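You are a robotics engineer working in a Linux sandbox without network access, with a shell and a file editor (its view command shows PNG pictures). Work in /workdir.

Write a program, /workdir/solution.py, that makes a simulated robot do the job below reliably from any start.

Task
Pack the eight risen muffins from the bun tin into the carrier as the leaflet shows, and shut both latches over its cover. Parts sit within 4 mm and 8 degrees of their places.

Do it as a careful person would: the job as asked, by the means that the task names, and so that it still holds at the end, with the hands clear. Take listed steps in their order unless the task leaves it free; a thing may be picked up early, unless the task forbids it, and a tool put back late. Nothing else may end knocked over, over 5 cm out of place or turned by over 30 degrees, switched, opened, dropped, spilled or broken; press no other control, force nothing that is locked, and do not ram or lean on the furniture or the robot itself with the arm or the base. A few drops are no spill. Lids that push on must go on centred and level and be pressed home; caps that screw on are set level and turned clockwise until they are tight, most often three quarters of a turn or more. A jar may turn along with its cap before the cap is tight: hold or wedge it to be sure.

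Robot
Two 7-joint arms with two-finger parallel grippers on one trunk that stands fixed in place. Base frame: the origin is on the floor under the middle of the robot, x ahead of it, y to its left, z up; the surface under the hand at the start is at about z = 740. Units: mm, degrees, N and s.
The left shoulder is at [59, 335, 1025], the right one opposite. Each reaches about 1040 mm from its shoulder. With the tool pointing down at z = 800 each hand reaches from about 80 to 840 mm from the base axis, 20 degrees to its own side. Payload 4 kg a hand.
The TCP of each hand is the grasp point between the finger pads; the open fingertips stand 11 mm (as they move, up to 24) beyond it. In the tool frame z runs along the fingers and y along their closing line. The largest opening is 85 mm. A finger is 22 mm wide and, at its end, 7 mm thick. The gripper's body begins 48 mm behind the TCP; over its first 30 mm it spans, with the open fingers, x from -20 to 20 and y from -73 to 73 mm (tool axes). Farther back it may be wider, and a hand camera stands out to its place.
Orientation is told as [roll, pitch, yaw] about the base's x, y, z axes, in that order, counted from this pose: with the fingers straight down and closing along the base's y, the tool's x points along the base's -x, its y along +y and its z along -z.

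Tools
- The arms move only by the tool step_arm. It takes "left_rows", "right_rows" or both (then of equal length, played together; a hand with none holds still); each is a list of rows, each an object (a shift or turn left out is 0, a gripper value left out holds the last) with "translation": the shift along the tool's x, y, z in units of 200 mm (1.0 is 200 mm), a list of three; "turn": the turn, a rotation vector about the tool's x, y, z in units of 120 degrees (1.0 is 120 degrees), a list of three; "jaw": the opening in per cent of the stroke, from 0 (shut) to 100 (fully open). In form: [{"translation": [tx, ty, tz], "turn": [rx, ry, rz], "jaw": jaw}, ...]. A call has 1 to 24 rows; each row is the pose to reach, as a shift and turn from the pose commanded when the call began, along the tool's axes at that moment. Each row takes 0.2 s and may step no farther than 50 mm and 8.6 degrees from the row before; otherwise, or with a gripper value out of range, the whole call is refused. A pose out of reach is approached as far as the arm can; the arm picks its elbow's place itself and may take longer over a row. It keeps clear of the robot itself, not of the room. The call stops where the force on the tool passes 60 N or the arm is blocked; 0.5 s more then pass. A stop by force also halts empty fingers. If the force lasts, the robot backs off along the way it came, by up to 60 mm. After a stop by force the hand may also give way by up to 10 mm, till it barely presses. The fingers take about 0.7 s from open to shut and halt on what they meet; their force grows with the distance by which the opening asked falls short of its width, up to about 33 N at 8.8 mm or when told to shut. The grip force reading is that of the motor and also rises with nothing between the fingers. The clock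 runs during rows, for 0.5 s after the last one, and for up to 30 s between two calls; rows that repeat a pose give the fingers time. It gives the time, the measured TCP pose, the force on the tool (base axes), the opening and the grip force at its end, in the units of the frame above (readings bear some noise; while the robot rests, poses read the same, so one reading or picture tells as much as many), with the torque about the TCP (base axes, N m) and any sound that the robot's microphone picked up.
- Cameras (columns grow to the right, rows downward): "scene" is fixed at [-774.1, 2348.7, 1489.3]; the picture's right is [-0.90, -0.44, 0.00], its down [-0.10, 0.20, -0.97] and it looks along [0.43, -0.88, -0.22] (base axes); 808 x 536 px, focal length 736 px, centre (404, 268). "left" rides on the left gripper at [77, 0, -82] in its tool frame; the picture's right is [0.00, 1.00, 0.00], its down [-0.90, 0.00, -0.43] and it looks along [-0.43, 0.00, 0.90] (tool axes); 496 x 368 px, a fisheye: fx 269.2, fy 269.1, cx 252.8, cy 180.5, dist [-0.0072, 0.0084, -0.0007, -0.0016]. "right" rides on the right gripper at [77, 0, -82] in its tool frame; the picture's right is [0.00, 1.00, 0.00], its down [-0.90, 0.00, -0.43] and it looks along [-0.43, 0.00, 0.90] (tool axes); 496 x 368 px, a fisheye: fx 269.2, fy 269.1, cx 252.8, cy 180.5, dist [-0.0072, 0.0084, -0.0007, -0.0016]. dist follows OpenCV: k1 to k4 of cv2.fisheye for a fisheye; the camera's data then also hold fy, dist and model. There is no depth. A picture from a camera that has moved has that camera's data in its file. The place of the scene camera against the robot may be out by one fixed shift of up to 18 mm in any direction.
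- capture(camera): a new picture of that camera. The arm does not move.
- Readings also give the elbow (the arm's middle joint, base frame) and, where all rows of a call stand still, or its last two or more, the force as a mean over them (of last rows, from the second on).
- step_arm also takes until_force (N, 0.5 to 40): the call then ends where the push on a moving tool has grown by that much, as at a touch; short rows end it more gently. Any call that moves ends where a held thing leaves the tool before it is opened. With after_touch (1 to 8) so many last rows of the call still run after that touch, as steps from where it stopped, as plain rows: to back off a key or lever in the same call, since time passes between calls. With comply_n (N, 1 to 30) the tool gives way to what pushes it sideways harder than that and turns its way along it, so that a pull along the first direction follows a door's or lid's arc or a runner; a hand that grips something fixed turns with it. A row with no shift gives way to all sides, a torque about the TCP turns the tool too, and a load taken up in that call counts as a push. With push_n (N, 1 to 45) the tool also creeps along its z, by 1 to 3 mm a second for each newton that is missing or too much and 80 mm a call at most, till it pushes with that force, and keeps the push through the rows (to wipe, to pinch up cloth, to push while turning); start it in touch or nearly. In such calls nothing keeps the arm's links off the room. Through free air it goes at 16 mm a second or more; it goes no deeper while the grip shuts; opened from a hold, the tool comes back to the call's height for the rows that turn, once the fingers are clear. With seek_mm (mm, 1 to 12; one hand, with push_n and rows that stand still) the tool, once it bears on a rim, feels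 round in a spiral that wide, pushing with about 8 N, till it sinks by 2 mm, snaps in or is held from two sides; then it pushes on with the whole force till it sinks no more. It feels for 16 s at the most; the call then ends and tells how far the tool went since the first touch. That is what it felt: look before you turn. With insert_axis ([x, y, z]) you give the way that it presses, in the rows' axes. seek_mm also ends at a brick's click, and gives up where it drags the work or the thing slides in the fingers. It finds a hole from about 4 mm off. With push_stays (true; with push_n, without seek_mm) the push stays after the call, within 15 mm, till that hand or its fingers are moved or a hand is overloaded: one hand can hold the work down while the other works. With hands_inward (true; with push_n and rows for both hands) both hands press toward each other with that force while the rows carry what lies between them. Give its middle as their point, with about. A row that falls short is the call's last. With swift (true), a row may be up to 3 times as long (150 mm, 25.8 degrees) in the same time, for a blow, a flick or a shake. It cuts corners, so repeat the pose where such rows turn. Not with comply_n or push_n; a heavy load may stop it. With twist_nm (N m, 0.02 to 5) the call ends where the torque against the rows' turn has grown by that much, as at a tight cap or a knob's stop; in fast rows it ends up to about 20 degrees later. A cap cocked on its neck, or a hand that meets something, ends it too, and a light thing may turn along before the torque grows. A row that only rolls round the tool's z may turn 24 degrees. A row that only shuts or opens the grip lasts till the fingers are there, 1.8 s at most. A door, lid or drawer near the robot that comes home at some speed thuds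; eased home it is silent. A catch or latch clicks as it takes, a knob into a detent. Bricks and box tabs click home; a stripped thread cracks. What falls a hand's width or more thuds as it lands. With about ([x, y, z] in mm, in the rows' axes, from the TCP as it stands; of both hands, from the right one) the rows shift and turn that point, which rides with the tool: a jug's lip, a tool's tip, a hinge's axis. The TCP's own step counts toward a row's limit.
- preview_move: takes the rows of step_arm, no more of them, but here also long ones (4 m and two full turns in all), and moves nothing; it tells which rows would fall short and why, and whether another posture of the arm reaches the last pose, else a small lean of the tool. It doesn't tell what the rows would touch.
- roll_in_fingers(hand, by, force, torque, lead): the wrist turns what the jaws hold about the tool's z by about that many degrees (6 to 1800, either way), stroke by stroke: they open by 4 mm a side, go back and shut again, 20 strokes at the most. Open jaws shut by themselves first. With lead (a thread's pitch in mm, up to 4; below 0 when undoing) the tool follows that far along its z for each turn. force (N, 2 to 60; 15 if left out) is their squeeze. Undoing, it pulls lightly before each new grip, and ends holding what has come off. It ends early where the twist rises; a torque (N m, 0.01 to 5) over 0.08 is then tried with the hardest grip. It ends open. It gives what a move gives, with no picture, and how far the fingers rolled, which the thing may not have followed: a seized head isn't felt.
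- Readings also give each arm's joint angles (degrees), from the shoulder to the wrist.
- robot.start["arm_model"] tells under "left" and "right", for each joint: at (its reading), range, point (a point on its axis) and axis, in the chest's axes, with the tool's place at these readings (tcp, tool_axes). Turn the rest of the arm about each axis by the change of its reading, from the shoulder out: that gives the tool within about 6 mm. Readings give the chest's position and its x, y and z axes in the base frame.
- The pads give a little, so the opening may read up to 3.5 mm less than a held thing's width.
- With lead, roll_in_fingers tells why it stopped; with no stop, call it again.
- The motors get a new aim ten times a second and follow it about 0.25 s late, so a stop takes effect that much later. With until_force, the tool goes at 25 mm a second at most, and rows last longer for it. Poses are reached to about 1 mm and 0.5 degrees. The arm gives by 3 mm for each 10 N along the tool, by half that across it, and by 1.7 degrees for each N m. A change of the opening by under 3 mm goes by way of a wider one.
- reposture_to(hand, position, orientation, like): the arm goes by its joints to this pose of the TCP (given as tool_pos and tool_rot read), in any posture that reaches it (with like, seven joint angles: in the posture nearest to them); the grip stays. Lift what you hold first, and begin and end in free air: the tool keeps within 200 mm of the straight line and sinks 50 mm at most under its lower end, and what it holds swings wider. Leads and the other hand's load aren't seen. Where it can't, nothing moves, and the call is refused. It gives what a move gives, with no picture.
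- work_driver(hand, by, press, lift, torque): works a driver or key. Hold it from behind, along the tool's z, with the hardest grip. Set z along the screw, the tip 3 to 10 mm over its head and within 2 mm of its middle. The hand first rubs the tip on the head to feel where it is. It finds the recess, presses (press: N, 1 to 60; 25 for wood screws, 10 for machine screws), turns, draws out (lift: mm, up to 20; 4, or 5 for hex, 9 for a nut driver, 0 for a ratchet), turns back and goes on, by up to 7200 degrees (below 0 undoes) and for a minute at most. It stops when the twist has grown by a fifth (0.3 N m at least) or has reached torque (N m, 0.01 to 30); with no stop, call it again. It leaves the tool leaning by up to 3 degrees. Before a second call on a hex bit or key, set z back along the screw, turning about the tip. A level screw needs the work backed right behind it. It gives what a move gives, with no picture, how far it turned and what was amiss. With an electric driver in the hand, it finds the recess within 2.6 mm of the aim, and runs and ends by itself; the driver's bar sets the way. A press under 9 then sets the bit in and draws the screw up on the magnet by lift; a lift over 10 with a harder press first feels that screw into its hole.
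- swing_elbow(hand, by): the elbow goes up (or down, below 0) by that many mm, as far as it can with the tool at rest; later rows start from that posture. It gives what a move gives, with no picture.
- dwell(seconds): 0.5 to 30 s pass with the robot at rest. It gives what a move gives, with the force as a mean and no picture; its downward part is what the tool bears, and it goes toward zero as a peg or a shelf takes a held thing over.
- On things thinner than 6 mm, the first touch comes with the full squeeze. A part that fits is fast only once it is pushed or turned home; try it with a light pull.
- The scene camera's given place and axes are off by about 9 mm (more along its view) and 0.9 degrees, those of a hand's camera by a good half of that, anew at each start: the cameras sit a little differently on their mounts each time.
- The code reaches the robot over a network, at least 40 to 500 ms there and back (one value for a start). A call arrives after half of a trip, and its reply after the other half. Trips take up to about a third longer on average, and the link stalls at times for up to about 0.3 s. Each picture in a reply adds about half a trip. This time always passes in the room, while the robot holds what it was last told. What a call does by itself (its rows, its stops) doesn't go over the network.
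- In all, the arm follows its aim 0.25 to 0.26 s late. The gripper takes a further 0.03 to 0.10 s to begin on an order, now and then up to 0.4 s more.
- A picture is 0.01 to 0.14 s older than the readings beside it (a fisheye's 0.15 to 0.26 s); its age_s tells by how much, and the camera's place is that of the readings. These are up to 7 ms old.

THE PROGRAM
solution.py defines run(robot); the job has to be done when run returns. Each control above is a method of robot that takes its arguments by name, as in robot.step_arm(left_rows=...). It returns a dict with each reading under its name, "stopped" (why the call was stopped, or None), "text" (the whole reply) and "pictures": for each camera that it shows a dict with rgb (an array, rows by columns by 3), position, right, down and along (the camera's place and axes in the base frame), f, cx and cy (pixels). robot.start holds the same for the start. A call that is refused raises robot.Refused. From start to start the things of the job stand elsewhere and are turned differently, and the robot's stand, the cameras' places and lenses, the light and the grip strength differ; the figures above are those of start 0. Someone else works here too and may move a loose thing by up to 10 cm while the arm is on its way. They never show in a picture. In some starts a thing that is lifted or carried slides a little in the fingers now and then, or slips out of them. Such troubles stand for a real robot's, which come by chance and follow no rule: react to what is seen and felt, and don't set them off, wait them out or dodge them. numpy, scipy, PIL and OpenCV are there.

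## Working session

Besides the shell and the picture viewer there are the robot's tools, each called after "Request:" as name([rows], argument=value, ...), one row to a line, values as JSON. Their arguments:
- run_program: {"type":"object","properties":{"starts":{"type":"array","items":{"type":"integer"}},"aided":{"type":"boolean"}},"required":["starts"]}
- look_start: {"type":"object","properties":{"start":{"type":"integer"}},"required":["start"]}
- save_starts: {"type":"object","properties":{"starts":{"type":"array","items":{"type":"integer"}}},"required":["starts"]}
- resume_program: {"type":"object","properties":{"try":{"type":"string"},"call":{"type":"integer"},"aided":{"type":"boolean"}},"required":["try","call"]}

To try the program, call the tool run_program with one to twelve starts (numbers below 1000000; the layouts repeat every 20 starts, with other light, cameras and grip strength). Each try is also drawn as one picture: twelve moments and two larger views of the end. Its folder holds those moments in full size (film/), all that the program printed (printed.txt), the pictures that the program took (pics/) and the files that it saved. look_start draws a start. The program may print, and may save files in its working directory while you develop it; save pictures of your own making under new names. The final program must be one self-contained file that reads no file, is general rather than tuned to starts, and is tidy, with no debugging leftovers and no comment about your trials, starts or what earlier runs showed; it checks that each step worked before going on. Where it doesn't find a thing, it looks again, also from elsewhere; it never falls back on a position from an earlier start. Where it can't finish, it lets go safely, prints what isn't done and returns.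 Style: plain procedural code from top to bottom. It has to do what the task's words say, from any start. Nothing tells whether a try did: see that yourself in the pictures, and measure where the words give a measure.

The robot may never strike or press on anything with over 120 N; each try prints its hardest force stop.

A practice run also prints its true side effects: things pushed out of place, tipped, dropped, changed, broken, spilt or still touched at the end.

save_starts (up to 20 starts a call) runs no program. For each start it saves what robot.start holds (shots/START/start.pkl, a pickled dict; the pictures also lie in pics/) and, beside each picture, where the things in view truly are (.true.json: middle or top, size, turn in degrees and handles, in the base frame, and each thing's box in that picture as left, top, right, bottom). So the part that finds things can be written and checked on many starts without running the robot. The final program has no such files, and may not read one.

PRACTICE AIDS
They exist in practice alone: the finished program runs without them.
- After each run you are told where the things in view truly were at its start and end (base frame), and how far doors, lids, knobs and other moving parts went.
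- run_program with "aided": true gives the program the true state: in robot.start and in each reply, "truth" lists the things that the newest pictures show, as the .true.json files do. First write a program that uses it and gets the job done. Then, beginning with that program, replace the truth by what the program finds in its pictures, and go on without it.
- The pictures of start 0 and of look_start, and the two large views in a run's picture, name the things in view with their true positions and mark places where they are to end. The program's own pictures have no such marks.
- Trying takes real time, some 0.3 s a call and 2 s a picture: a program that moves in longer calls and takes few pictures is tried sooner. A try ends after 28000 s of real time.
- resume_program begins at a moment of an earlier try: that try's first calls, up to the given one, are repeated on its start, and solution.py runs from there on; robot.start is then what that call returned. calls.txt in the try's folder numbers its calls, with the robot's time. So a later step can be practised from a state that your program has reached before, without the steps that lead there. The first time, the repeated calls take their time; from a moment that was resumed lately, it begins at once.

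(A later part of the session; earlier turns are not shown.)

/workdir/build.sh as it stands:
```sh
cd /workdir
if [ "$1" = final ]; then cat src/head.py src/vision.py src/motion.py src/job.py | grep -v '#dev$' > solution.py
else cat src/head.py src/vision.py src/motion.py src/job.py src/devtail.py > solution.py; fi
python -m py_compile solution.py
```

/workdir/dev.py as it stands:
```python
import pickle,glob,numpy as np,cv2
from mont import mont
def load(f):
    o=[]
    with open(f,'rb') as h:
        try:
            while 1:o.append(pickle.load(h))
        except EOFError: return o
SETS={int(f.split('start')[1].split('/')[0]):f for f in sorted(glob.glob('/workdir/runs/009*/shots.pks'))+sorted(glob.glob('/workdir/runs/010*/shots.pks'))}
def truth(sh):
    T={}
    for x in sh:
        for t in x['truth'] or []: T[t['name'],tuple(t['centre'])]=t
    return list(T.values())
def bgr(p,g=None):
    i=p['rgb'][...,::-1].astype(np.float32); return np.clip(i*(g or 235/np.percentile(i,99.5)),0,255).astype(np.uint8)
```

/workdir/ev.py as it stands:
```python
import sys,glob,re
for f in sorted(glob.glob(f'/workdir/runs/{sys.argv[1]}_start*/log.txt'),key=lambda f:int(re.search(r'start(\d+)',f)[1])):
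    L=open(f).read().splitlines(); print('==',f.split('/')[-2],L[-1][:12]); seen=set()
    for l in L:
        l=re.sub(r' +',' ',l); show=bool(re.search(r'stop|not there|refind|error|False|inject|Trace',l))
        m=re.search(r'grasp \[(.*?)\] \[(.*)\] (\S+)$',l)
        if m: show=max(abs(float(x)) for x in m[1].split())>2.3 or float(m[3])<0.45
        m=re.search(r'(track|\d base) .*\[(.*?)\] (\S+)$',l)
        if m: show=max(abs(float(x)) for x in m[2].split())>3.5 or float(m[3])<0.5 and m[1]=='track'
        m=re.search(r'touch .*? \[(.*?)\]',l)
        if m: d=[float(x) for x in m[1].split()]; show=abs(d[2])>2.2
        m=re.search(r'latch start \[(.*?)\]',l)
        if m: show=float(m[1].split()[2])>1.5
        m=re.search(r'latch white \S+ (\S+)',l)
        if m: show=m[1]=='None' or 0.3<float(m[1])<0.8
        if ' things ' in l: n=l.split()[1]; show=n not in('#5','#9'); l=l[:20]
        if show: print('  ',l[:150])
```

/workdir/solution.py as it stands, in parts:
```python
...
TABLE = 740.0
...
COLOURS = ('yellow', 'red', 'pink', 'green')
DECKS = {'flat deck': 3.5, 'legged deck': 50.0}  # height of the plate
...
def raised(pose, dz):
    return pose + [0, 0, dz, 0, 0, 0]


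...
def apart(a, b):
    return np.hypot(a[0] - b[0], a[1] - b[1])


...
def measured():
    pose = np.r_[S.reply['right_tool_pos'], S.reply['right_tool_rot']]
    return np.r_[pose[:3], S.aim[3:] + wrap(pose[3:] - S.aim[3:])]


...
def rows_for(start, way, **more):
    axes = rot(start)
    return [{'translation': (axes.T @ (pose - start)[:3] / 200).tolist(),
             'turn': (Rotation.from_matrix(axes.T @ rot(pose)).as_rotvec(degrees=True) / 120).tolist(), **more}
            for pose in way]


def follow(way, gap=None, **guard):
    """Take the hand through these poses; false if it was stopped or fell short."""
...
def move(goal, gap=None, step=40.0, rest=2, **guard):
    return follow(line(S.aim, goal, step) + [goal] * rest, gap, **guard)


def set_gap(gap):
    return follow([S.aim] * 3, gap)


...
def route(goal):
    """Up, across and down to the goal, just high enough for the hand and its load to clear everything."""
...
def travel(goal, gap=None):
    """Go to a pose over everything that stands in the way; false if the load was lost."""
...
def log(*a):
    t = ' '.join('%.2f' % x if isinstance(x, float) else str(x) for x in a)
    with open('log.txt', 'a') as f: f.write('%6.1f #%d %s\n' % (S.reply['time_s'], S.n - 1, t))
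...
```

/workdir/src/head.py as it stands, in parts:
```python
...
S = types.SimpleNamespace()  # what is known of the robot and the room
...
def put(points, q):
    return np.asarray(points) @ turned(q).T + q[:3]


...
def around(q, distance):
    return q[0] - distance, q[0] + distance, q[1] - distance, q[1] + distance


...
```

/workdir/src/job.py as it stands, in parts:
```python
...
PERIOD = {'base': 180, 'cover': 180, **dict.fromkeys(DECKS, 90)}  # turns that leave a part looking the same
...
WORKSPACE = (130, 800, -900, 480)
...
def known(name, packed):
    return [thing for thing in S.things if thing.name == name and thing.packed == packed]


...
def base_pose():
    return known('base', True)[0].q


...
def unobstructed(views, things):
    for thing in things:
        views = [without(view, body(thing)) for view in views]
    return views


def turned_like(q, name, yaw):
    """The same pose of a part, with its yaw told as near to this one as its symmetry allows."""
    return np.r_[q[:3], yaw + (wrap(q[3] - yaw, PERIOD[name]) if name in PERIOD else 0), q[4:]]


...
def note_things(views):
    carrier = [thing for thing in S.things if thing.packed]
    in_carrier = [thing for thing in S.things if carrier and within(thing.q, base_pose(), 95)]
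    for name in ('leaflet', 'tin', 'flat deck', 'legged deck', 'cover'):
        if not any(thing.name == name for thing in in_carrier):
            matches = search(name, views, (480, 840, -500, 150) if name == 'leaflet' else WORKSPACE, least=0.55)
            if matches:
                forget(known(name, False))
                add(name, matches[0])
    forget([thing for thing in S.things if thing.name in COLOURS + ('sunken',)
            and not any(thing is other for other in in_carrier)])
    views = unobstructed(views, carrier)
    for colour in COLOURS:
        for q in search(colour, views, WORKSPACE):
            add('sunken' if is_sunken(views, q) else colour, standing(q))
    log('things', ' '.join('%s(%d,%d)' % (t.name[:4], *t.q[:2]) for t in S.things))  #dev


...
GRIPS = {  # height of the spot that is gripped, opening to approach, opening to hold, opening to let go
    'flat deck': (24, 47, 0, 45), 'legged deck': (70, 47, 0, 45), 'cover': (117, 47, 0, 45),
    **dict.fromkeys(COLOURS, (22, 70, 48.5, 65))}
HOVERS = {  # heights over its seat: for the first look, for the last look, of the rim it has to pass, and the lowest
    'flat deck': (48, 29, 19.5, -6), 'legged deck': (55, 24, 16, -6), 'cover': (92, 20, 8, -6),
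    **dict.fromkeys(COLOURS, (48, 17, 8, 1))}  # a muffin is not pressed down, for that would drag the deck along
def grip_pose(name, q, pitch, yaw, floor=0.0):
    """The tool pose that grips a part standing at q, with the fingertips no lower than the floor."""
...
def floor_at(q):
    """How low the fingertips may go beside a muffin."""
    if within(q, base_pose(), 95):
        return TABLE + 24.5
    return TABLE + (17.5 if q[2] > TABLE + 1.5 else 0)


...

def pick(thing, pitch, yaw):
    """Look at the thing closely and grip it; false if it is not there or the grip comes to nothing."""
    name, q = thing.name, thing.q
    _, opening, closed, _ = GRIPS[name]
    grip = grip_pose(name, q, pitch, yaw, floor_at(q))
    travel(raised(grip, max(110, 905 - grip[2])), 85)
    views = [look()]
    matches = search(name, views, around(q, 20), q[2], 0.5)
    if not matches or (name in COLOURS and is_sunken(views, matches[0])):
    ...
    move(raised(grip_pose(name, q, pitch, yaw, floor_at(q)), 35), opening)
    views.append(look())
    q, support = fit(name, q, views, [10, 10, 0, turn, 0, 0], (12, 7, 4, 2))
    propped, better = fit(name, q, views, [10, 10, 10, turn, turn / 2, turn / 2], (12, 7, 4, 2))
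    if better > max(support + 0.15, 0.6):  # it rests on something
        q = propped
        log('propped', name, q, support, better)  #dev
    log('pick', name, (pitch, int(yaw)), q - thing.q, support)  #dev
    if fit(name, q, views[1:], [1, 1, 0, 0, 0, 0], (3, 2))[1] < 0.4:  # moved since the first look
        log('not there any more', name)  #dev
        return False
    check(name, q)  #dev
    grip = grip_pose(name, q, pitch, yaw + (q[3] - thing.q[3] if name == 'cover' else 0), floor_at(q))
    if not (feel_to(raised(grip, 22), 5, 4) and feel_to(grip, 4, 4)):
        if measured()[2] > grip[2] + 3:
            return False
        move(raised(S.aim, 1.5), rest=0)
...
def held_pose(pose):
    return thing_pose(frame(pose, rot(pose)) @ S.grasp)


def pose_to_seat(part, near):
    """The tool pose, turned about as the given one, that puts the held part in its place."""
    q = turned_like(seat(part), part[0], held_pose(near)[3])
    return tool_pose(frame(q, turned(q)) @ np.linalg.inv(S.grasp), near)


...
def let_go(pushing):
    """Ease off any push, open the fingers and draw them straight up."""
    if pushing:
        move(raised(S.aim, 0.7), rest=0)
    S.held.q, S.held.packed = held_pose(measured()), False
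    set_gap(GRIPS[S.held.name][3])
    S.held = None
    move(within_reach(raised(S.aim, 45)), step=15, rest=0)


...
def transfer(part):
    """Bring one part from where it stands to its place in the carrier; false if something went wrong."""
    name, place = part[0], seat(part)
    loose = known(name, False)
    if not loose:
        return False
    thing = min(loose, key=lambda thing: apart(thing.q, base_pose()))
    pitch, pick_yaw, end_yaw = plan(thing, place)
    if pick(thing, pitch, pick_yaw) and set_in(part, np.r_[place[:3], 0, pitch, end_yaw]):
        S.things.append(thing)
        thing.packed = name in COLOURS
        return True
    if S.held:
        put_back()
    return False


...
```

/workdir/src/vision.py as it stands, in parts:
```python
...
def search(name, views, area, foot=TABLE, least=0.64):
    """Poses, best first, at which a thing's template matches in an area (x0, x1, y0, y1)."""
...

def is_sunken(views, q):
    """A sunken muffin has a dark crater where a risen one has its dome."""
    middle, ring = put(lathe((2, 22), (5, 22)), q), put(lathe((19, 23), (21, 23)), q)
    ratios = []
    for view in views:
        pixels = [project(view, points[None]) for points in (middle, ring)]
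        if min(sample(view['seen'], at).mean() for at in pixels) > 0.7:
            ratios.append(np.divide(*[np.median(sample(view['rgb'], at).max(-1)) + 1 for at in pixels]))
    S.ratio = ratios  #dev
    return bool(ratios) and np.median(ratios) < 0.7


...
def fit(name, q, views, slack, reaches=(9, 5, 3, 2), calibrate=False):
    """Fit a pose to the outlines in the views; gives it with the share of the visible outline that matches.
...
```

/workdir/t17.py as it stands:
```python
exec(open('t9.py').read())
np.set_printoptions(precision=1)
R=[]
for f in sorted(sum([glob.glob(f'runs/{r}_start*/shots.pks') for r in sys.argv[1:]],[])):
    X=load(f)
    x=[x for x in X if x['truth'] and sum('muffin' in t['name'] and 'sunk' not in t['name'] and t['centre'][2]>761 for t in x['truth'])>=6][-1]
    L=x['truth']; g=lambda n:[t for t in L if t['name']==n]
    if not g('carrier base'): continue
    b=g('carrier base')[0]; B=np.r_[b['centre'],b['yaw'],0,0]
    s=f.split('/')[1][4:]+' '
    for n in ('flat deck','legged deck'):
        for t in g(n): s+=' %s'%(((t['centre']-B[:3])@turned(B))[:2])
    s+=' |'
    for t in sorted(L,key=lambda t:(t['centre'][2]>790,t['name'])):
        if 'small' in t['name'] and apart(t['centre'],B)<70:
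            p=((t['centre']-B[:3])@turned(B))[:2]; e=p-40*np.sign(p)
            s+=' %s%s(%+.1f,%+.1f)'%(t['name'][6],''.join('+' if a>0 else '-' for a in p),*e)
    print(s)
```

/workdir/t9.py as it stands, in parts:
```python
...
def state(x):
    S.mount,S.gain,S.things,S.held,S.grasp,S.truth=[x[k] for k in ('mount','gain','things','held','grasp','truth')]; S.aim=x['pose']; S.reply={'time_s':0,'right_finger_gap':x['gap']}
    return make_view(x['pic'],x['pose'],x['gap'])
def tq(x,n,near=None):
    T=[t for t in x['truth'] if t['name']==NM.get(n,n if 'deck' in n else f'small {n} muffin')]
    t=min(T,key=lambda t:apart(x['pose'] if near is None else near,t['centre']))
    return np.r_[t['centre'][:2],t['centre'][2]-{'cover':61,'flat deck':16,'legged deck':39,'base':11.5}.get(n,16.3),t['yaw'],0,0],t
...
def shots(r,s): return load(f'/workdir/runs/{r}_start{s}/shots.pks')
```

```bash
cd /workdir && sed 's/  */ /g' runs/026_start173/log.txt | cut -c1-220 | head -40; python ev.py 026 | grep -v things; python t17.py 026 2>&1 | tail -8; ls runs/026_start173/film
```

```text
 37.9 #5 things leaf(630,-185) tin(370,175) flat(307,-360) legg(517,-399) cove(382,-645) yell(532,66) yell(277,30) red(295,174) red(577,213) sunk(370,174) pink(529,339) pink(277,-48) gree(352,348) gree(370,99)
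 67.6 #9 calibrate [ 443.5 -122.9 740. 77.3 0. 0. ] 0.91 [ 2.1 3.7 10. 0.7 -0.4 -0.1]
 67.6 #9 calibrate [ 443.5 -122.9 740. 77. 0. 0. ] [ 2.7 3.9 10.2 0.6 -0.3 -0.3]
 67.6 #9 things base(443,-122) leaf(615,-190) tin(370,165) flat(301,-363) legg(505,-402) cove(376,-636) yell(529,57) yell(280,21) red(298,165) red(574,201) sunk(370,165) pink(529,324) pink(271,-57) gree(370,90) gree(355,
 84.2 #11 pick flat deck (-5, -179) [-1.5 0.1 0. 1.2 0. 0. ] 0.93
 84.2 #11 truth flat deck [-0.5 -0.1 0. ] 0.23 tilt 0 0.00
 93.0 #11 stop stopped in row 14 (right hand): the held thing left the tool; the commanded pose is now the measured one [ 401.9 -192. 856. -0.1 -4.9 -126.4] [-5.4, 33.2, -41.7, 111.8, 30.1, 51.3, 0.5]
 103.4 #13 track base [ 0.1 0.1 -0. ] 0.78
 138.8 #19 things base(443,-122) leaf(615,-190) tin(370,165) flat(349,-276) legg(505,-402) cove(376,-636) yell(529,57) yell(280,21) red(298,165) red(574,201) sunk(370,165) pink(274,-57) pink(529,324) gree(370,90) gree(35
 152.8 #21 pick flat deck (0, -150) [3.4 0.7 0. 0.4 0. 0. ] 0.28
 152.8 #21 not there any more flat deck
 161.8 #23 track base [-0.2 0.1 -0. ] 0.81
 171.5 #23 straighten [ 20. 58. -68. 35. 38. 89. 45. 167.] [ 37. 48. 8. 36. -26. 87. 67. 172.]
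 200.1 #29 things base(443,-122) leaf(615,-190) tin(370,165) flat(349,-276) legg(505,-402) cove(376,-633) yell(529,57) yell(280,21) red(298,165) red(577,201) sunk(370,165) pink(529,324) pink(277,-57) gree(355,333) gree(3
 214.0 #31 pick flat deck (0, -150) [2.2 1.5 0. 0.4 0. 0. ] 0.28
 214.0 #31 not there any more flat deck
 223.0 #33 track base [ 0.1 0.1 -0. ] 0.78
 256.9 #39 things base(443,-122) leaf(615,-190) tin(370,165) flat(349,-279) legg(505,-402) cove(376,-636) yell(529,57) yell(280,21) red(298,165) red(574,198) sunk(370,162) pink(274,-57) gree(370,90) gree(346,330)
 270.0 #41 pick flat deck (0, -150) [2.4 4.6 0. 0.4 0. 0. ] 0.28
 270.0 #41 not there any more flat deck
 279.0 #43 track base [0.2 0. 0. ] 0.78
 295.4 #44 straighten [ 68. 13. 24. 94. -6. 53. 2. 291.] [ 12. 20. -51. 91. 24. 56. -23. 295.]
 315.4 #49 things base(443,-122) leaf(615,-195) tin(370,165) flat(349,-276) legg(505,-402) cove(376,-636) yell(532,57) yell(283,21) red(298,165) red(577,201) sunk(370,162) pink(274,-57) pink(526,321) gree(370,90) gree(35
 329.0 #51 pick flat deck (0, -146) [ 3.3 1. 0. -2.5 0. 0. ] 0.32
 329.0 #51 not there any more flat deck
 337.9 #53 track base [-0.1 -0.1 -0. ] 0.80
 373.4 #59 things base(443,-122) leaf(615,-190) tin(370,165) flat(349,-276) legg(505,-402) cove(376,-636) yell(529,57) yell(280,21) red(298,165) red(574,201) sunk(370,165) pink(274,-57) pink(529,324) gree(370,90) gree(35
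 386.6 #61 pick flat deck (0, -150) [1.8 1.6 0. 0.2 0. 0. ] 0.30
 386.6 #61 not there any more flat deck
 395.6 #63 track base [ 0.3 0. -0. ] 0.79
 405.2 #63 straighten [ 20. 58. -68. 36. 39. 88. 45. 401.] [ 37. 48. 9. 36. -27. 87. 68. 405.]
 433.7 #69 things base(443,-122) leaf(615,-190) tin(370,165) flat(349,-276) legg(505,-402) cove(376,-633) yell(529,57) yell(280,21) red(577,201) red(298,165) sunk(370,165) pink(529,324) pink(274,-57) gree(355,333) gree(3
 447.2 #71 pick flat deck (0, -150) [ 4. -0.1 0. 0.5 0. 0. ] 0.29
 447.2 #71 not there any more flat deck
 456.5 #73 track base [-0.3 0. 0. ] 0.76
 490.3 #79 things base(443,-122) leaf(615,-190) tin(370,165) flat(349,-279) legg(505,-402) cove(376,-636) yell(529,57) yell(280,18) red(298,165) red(574,198) sunk(370,162) pink(274,-57) gree(370,90) gree(346,330)
 503.1 #81 pick flat deck (0, -150) [3.7 3.2 0. 0.4 0. 0. ] 0.27
 503.1 #81 not there any more flat deck
 512.2 #83 track base [-0. 0. -0.] 0.78
 528.6 #84 straighten [ 68. 13. 24. 93. -6. 53. 2. 524.] [ 12. 19. -51. 92. 24. 56. -23. 529.]
== 026_start161  544.8 #81 l
    167.4 #25 not there any more red
    348.6 #56 track legged deck [ 0.4 -0.1 0. ] 0.43
== 026_start167  659.7 #81 l
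    408.1 #53 not there any more green
    544.2 #71 track legged deck [-0.2 -0.2 0.1] 0.48
== 026_start168  490.4 #71 l
== 026_start173  668.0 #109 
    93.0 #11 stop stopped in row 14 (right hand): the held thing left the tool; the commanded pose is now the measured one [ 401.9 -192. 856. -0.1 -4.9 -
    152.8 #21 not there any more flat deck
    214.0 #31 not there any more flat deck
    270.0 #41 not there any more flat deck
    329.0 #51 not there any more flat deck
    386.6 #61 not there any more flat deck
    447.2 #71 not there any more flat deck
    503.1 #81 not there any more flat deck
    563.5 #91 not there any more flat deck
    621.0 #101 not there any more flat deck
== 026_start185  635.9 #71 l
    201.6 #23 touch yellow [-0.5 -0.7 2.6 0.2 -0. -0. ] False
== 026_start192  562.7 #71 l
start161  [0.1 1. ] [0.1 1. ] | r++(+0.5,+1.0) r--(-0.3,+1.0) y+-(+1.2,+1.5) y-+(+0.0,+0.4) g++(-0.5,+1.1) g--(+0.7,+0.9) p-+(+0.0,+0.4) p+-(+0.2,+1.6)
start167  [-0.3 -1. ] [-0.3 -1. ] | r--(+0.5,-0.8) r++(+0.2,-0.5) y-+(+0.2,-0.8) y+-(+0.5,-0.5) g--(-0.5,-0.5) g++(-0.1,-1.4) p-+(+0.2,-0.8) p+-(+0.5,-0.5)
start168  [1.  0.1] [0.9 1.1] | r++(+1.1,-0.5) r--(+0.9,+0.7) y-+(+0.6,+0.1) y+-(-0.6,-0.1) g++(+1.0,+0.5) g--(+1.9,+0.8) p-+(+0.6,+0.1) p+-(+0.3,+1.0)
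Traceback (most recent call last):
  File "/workdir/t17.py", line 6, in <module>
    x=[x for x in X if x['truth'] and sum('muffin' in t['name'] and 'sunk' not in t['name'] and t['centre'][2]>761 for t in x['truth'])>=6][-1]
      ~~~~~~~~~~~~~~~~~~~~~~~~~~~~~~~~~~~~~~~~~~~~~~~~~~~~~~~~~~~~~~~~~~~~~~~~~~~~~~~~~~~~~~~~~~~~~~~~~~~~~~~~~~~~~~~~~~~~~~~~~~~~~~~~~~~~~^^^^
IndexError: list index out of range
00_0s.png
01_25s.png
02_60s.png
03_96s.png
04_127s.png
05_167s.png
06_212s.png
07_266s.png
08_343s.png
09_453s.png
10_561s.png
11_672s.png
```

View /workdir/runs/026_start173/film.png

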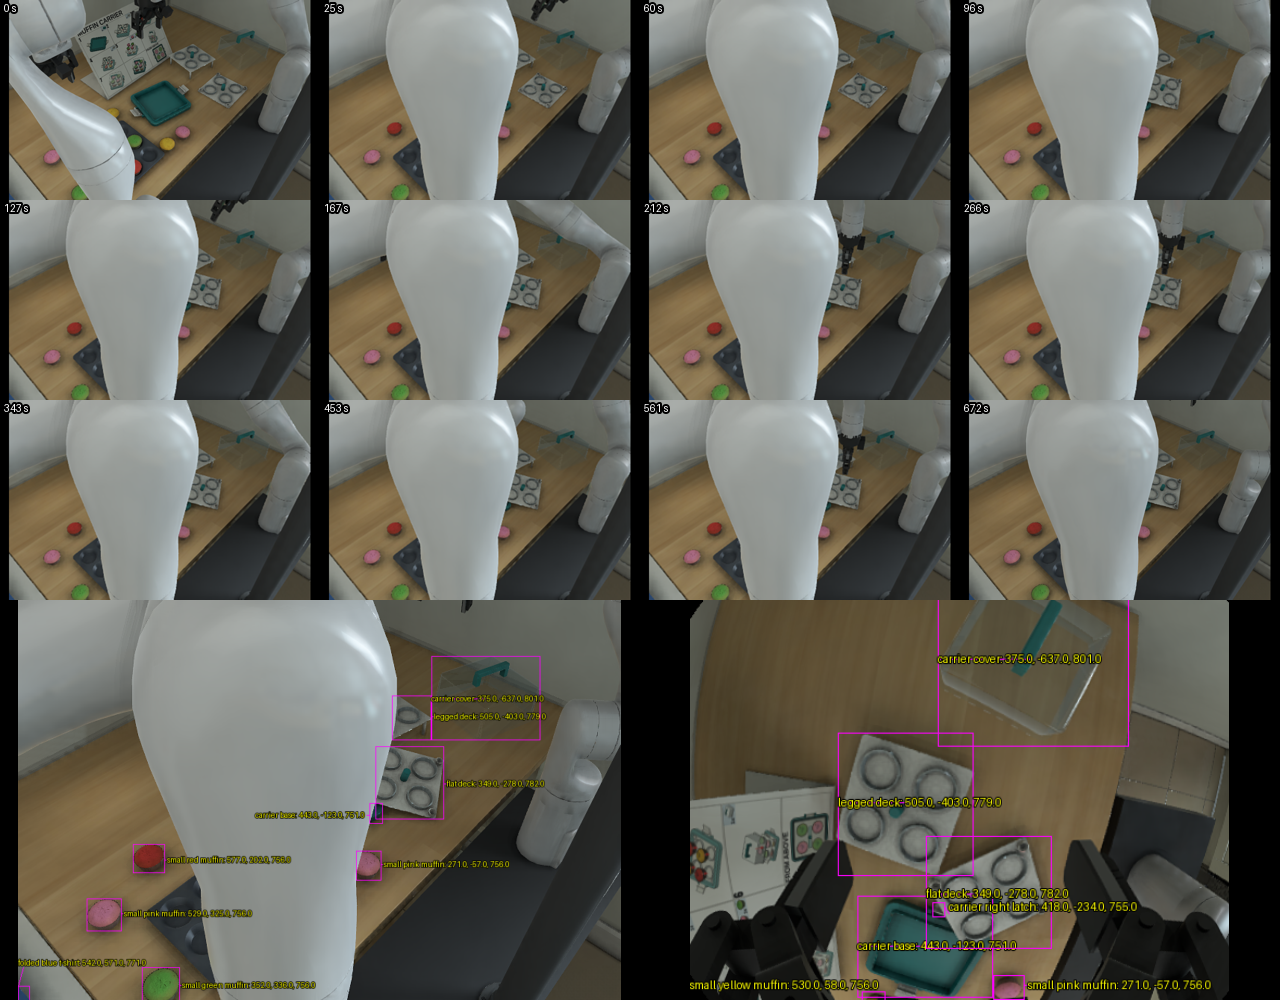

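```bash
cd /workdir && cat > t19.py <<'E'
exec(open('t9.py').read())
np.set_printoptions(precision=1,suppress=True)
X=shots('026',173)
ims=[]
for i in (20,21):
    x=X[i]; v=state(x); q,t=tq(x,'flat deck'); print(t)
    ims.append(cv2.resize(bgr(v),None,fx=1.3,fy=1.3))
cv2.imwrite('v/a.png',np.hstack(ims))
E
python t19.py
```

```text
{'name': 'flat deck', 'centre': [349.0, -278.0, 782.0], 'size': [156.0, 156.0, 32.0], 'yaw': -60.0, 'tilt': 14, 'foot_top_z': [740.0, 823.0]}
{'name': 'flat deck', 'centre': [349.0, -278.0, 782.0], 'size': [156.0, 156.0, 32.0], 'yaw': -60.0, 'tilt': 14, 'foot_top_z': [740.0, 823.0]}
```

View /workdir/v/a.png

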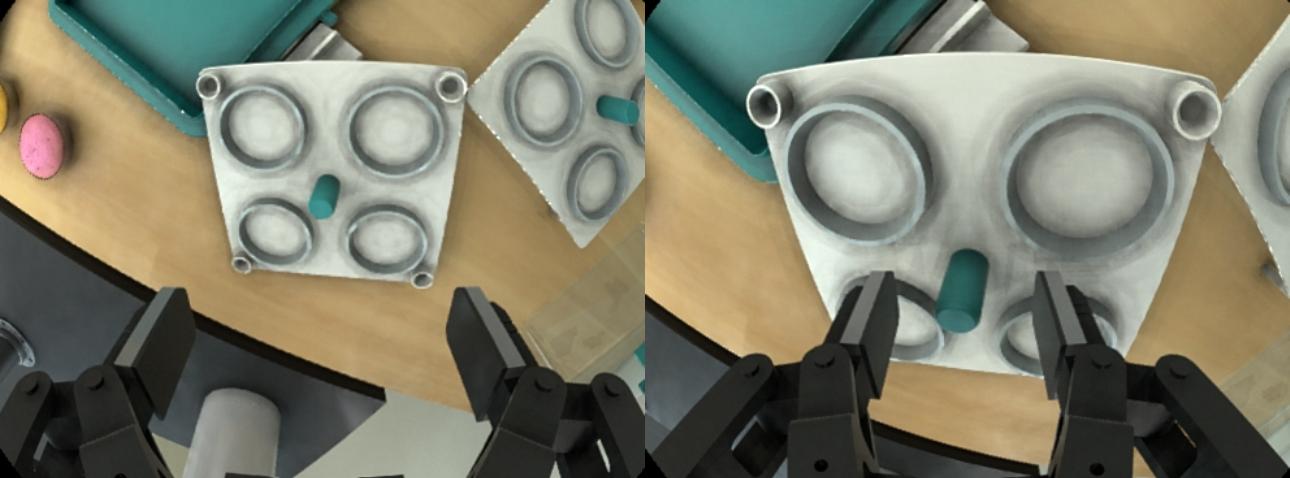

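```bash
cd /workdir && cat > t20.py <<'E'
exec(open('t9.py').read())
import time
np.set_printoptions(precision=1,suppress=True)
X=shots('026',173)
for i in (20,30,50):
    x=X[i]; v=state(x); name='flat deck'
    q=known(name,False)[0].q
    m=search(name,[v],around(q,40),q[2],0.3); print(i,'search',m[:1],S.scores[-1:])
    q=m[0]
    for slack,reach in (([10,10,0,5,0,0],(9,5,3,2)),([10,10,10,5,3,3],(12,7,4,2)),([15,15,20,5,8,8],(30,20,12,7,4,2)),([15,15,20,5,8,8],(20,20,12,12,7,4,2))):
        t=time.time(); r,s=fit(name,q,[v],slack,reach); print('  ',put([0,0,16],r),r[3:],round(s,2),round(time.time()-t,2))
E
python t20.py; grep -h "held thing" runs/0{16,17,20,21,24,26}*/log.txt | sed 's/  */ /g; s/stop stopped in//; s/(right hand).*measured one//' | cut -c1-80
```

```text
20 search [array([ 348., -280.,  740.,   33.,    0.,    0.])] [np.float32(0.6927585)]
   [ 352.1 -276.8  756. ] [30.2  0.   0. ] 0.4 0.06
   [ 344.6 -272.2  768.4] [ 32.8  -7.9 -10.6] 0.62 0.11
   [ 349.2 -278.4  781.5] [ 30.6  -2.4 -13.5] 0.92 0.1
   [ 349.2 -278.4  781.5] [ 30.6  -2.4 -13.5] 0.92 0.11
30 search [array([ 348., -280.,  740.,   33.,    0.,    0.])] [np.float32(0.6917537)]
   [ 351.3 -275.   756. ] [30.2  0.   0. ] 0.37 0.07
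   [ 345.3 -272.5  769.3] [ 32.6  -7.4 -10.7] 0.66 0.1
   [ 349.2 -278.1  781.2] [ 30.6  -2.5 -13.6] 0.92 0.1
   [ 349.2 -278.1  781.2] [ 30.6  -2.5 -13.6] 0.92 0.1
50 search [array([ 348., -280.,  740.,   33.,    0.,    0.])] [np.float32(0.6848467)]
   [ 351.6 -275.3  756. ] [30.2  0.   0. ] 0.42 0.08
   [ 348.8 -275.9  776.4] [ 30.4  -4.  -11.1] 0.51 0.12
   [ 349.2 -278.   781.8] [ 30.6  -2.5 -13.7] 0.92 0.1
   [ 349.2 -278.   781.8] [ 30.6  -2.5 -13.7] 0.92 0.1
 384.1 #59  row 8  [ 458.7 -712. 979.3 0.1 0.3 -119.6] [-51.8, 37.0, -14.8, 67.7
 356.1 #47  row 8  [ 478.8 -330.1 888.2 -0.1 0.2 -163.2] [-31.3, 33.5, -45.9, 10
 615.7 #81  row 9  [ 360.8 -613.1 980.6 -0.1 0.1 -156.8] [-74.7, 23.9, -44.0, 96
 375.7 #45  row 3  [ 493.9 237.3 814.9 0.2 10.6 -105. ] [52.4, 60.7, 4.8, 50.0, 
 437.9 #59  row 16  [ 455.9 -340.6 981.7 0.2 -0.3 -117.8] [-45.7, 29.5, -65.8, 9
 201.2 #25  row 7  [ 357.2 131.1 829.2 0.2 0.2 -136.2] [46.3, 46.4, -19.8, 81.4,
 388.7 #59  row 15  [ 391.6 -425.1 979.3 0.4 -0.2 -133.8] [-60.3, 16.6, -55.1, 1
 417.9 #59  row 18  [ 438.5 -428. 979.9 -0.1 0.2 -194.7] [-29.7, 16.3, -19.0, 10
 98.7 #11  row 10  [ 352.1 -337.9 854.4 0. -5. -153. ] [-25.4, 23.0, -33.0, 125.
 93.0 #11  row 14  [ 401.9 -192. 856. -0.1 -4.9 -126.4] [-5.4, 33.2, -41.7, 111.
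```

```bash
cd /workdir && cp solution.py sol_026.py && python - <<'E'
p='src/job.py'; s=open(p).read()
old=s[s.index("def pick(thing"):s.index("    if fit(name, q, views[1:]")]
new='''def locate(name, q, views):
    """Fit a loose part at the height where it is thought to stand or, if that matches much better, propped up."""
    turn = 0 if name in COLOURS else 5
    level, support = fit(name, q, views, [10, 10, 0, turn, 0, 0], (12, 7, 4, 2))
    propped, better = fit(name, q, views, [15, 15, 20, turn, 2 * turn, 2 * turn], (30, 20, 12, 7, 4, 2))
    if better > max(support + 0.15, 0.6): log('propped', name, propped, support, better)  #dev
    return propped if better > max(support + 0.15, 0.6) else level


def pick(thing, pitch, yaw):
    """Look at the thing closely and grip it; false if it is not there or the grip comes to nothing."""
    name, q = thing.name, thing.q
    _, opening, closed, _ = GRIPS[name]
    grip = grip_pose(name, q, pitch, yaw, floor_at(q))
    travel(raised(grip, max(110, 905 - grip[2])), 85)
    views = [look()]
    matches = search_upward(name, views, around(q, 20), q[2], 0.5)
    if not matches or (name in COLOURS and is_sunken(views, matches[0])):
        log('not there', name)  #dev
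        return False
    q = locate(name, turned_like(np.r_[matches[0][:4], q[4:]], name, q[3]), views)
    if not move(raised(grip_pose(name, q, pitch, yaw, floor_at(q)), 35), opening):
        return False
    views.append(look())
    q = locate(name, q, views)
    log('pick', name, (pitch, int(yaw)), q - thing.q)  #dev
'''
s=s.replace(old,new)
s=s.replace("""    for name in ('leaflet', 'tin', 'flat deck', 'legged deck', 'cover'):
        if not any(thing.name == name for thing in in_carrier):
            matches = search(name, views, (480, 840, -500, 150) if name == 'leaflet' else WORKSPACE, least=0.55)
""","""    for name in ('leaflet', 'tin', 'legged deck', 'flat deck', 'cover'):
        if not any(thing.name == name for thing in in_carrier):
            alike = [thing for thing in S.things if name in DECKS and thing.name in DECKS and thing.name != name
                     and (thing.packed or name == 'flat deck')]
            area = (480, 840, -500, 150) if name == 'leaflet' else WORKSPACE
            matches = search_upward(name, unobstructed(views, alike if name == 'flat deck' else []), area, TABLE, 0.55)
""".replace("""            alike = [thing for thing in S.things if name in DECKS and thing.name in DECKS and thing.name != name
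                     and (thing.packed or name == 'flat deck')]
""","""            alike = known('legged deck', False) if name == 'flat deck' else []
""").replace("alike if name == 'flat deck' else [])","alike)"))
s=s.replace("""    S.held.q, S.held.packed = held_pose(measured()), False
    set_gap(GRIPS[S.held.name][3])
""","""    S.held.q, S.held.packed = held_pose(measured()), False
    S.things.append(S.held)
    set_gap(GRIPS[S.held.name][3])
""")
s=s.replace("""        S.things.append(thing)
        thing.packed = name in COLOURS
""","""        thing.packed = name in COLOURS
""")
open(p,'w').write(s)
p='src/vision.py'; s=open(p).read()
s=s.replace('''def is_sunken(''','''def search_upward(name, views, area, foot, least):
    """As search; a deck or the cover that is not found is sought higher up too, for it may lie on something."""
    for lift in (0, 25, 50, 75) if name in (*DECKS, 'cover') else (0,):
        matches = search(name, views, area, foot + lift, least)
        if matches:
            return matches
    return []


def is_sunken(''')
open(p,'w').write(s)
E
cat > src/inject2.py <<'E'


# ---- test only: parts are let go on the way, to practise the recovery
LIMIT = 3000
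_set_in, _pack = set_in, pack
S.drops = {}
def set_in(part, goal):
    if not hasattr(S, 'rng'): S.rng = np.random.default_rng(int(abs(base_pose()[0]) * 1e5))
    key = part[0]
    if S.drops.get(key, 0) < WHICH.get(key, 0):
        way = route(raised(pose_to_seat(part, goal), HOVERS[key][0]))
        far = [i for i, p in enumerate(way) if apart(p, way[-1]) < (230 if key in PERIOD else 170)]
        if apart(S.aim, way[-1]) > 30:
            S.drops[key] = S.drops.get(key, 0) + 1
            k = max(int(S.rng.choice(far)), 2)
            way = way + way[-1:] * 4
            pre = max(k - 19, 0)
            follow(way[:pre])
            rows = rows_for(S.aim, way[pre:k + 3])
            for row in rows[k - pre - 1:]: row['jaw'] = GRIPS[key][3] / 0.85
            S.reply = S.robot.step_arm(right_rows=rows); S.aim = measured() if S.reply['stopped'] else way[k + 2]
            log('inject drop', key, way[k] - way[-1])
            set_gap(GRIPS[key][2])
            return False
    return _set_in(part, goal)
_survey = survey
def survey(attempt=0):
    T = {}
    _survey(attempt)
_look = look
def look():
    v = _look()
    odd = [(t['name'], *t['centre'], t['tilt']) for t in S.truth or [] if t.get('tilt', 0) > 3 and 'latch' not in t['name'] and 'leaflet' not in t['name']]
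    if not S.held:
        for o in odd:
            if o not in S.odd: S.odd.append(o); log('inject lies', o)
    return v
S.odd = []
E
sh build.sh && cat src/inject2.py >> solution.py && echo "WHICH = {'flat deck': 2, 'legged deck': 2, 'cover': 2}" >> solution.py && python -m py_compile solution.py && sed -n '/^def note_things/,/^def calibrate/p' src/job.py
```

```text
def note_things(views):
    carrier = [thing for thing in S.things if thing.packed]
    in_carrier = [thing for thing in S.things if carrier and within(thing.q, base_pose(), 95)]
    for name in ('leaflet', 'tin', 'legged deck', 'flat deck', 'cover'):
        if not any(thing.name == name for thing in in_carrier):
            alike = known('legged deck', False) if name == 'flat deck' else []
            area = (480, 840, -500, 150) if name == 'leaflet' else WORKSPACE
            matches = search_upward(name, unobstructed(views, alike), area, TABLE, 0.55)
            if matches:
                forget(known(name, False))
                add(name, matches[0])
    forget([thing for thing in S.things if thing.name in COLOURS + ('sunken',)
            and not any(thing is other for other in in_carrier)])
    views = unobstructed(views, carrier)
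    for colour in COLOURS:
        for q in search(colour, views, WORKSPACE):
            add('sunken' if is_sunken(views, q) else colour, standing(q))
    log('things', ' '.join('%s(%d,%d)' % (t.name[:4], *t.q[:2]) for t in S.things))  #dev


def calibrate():
```

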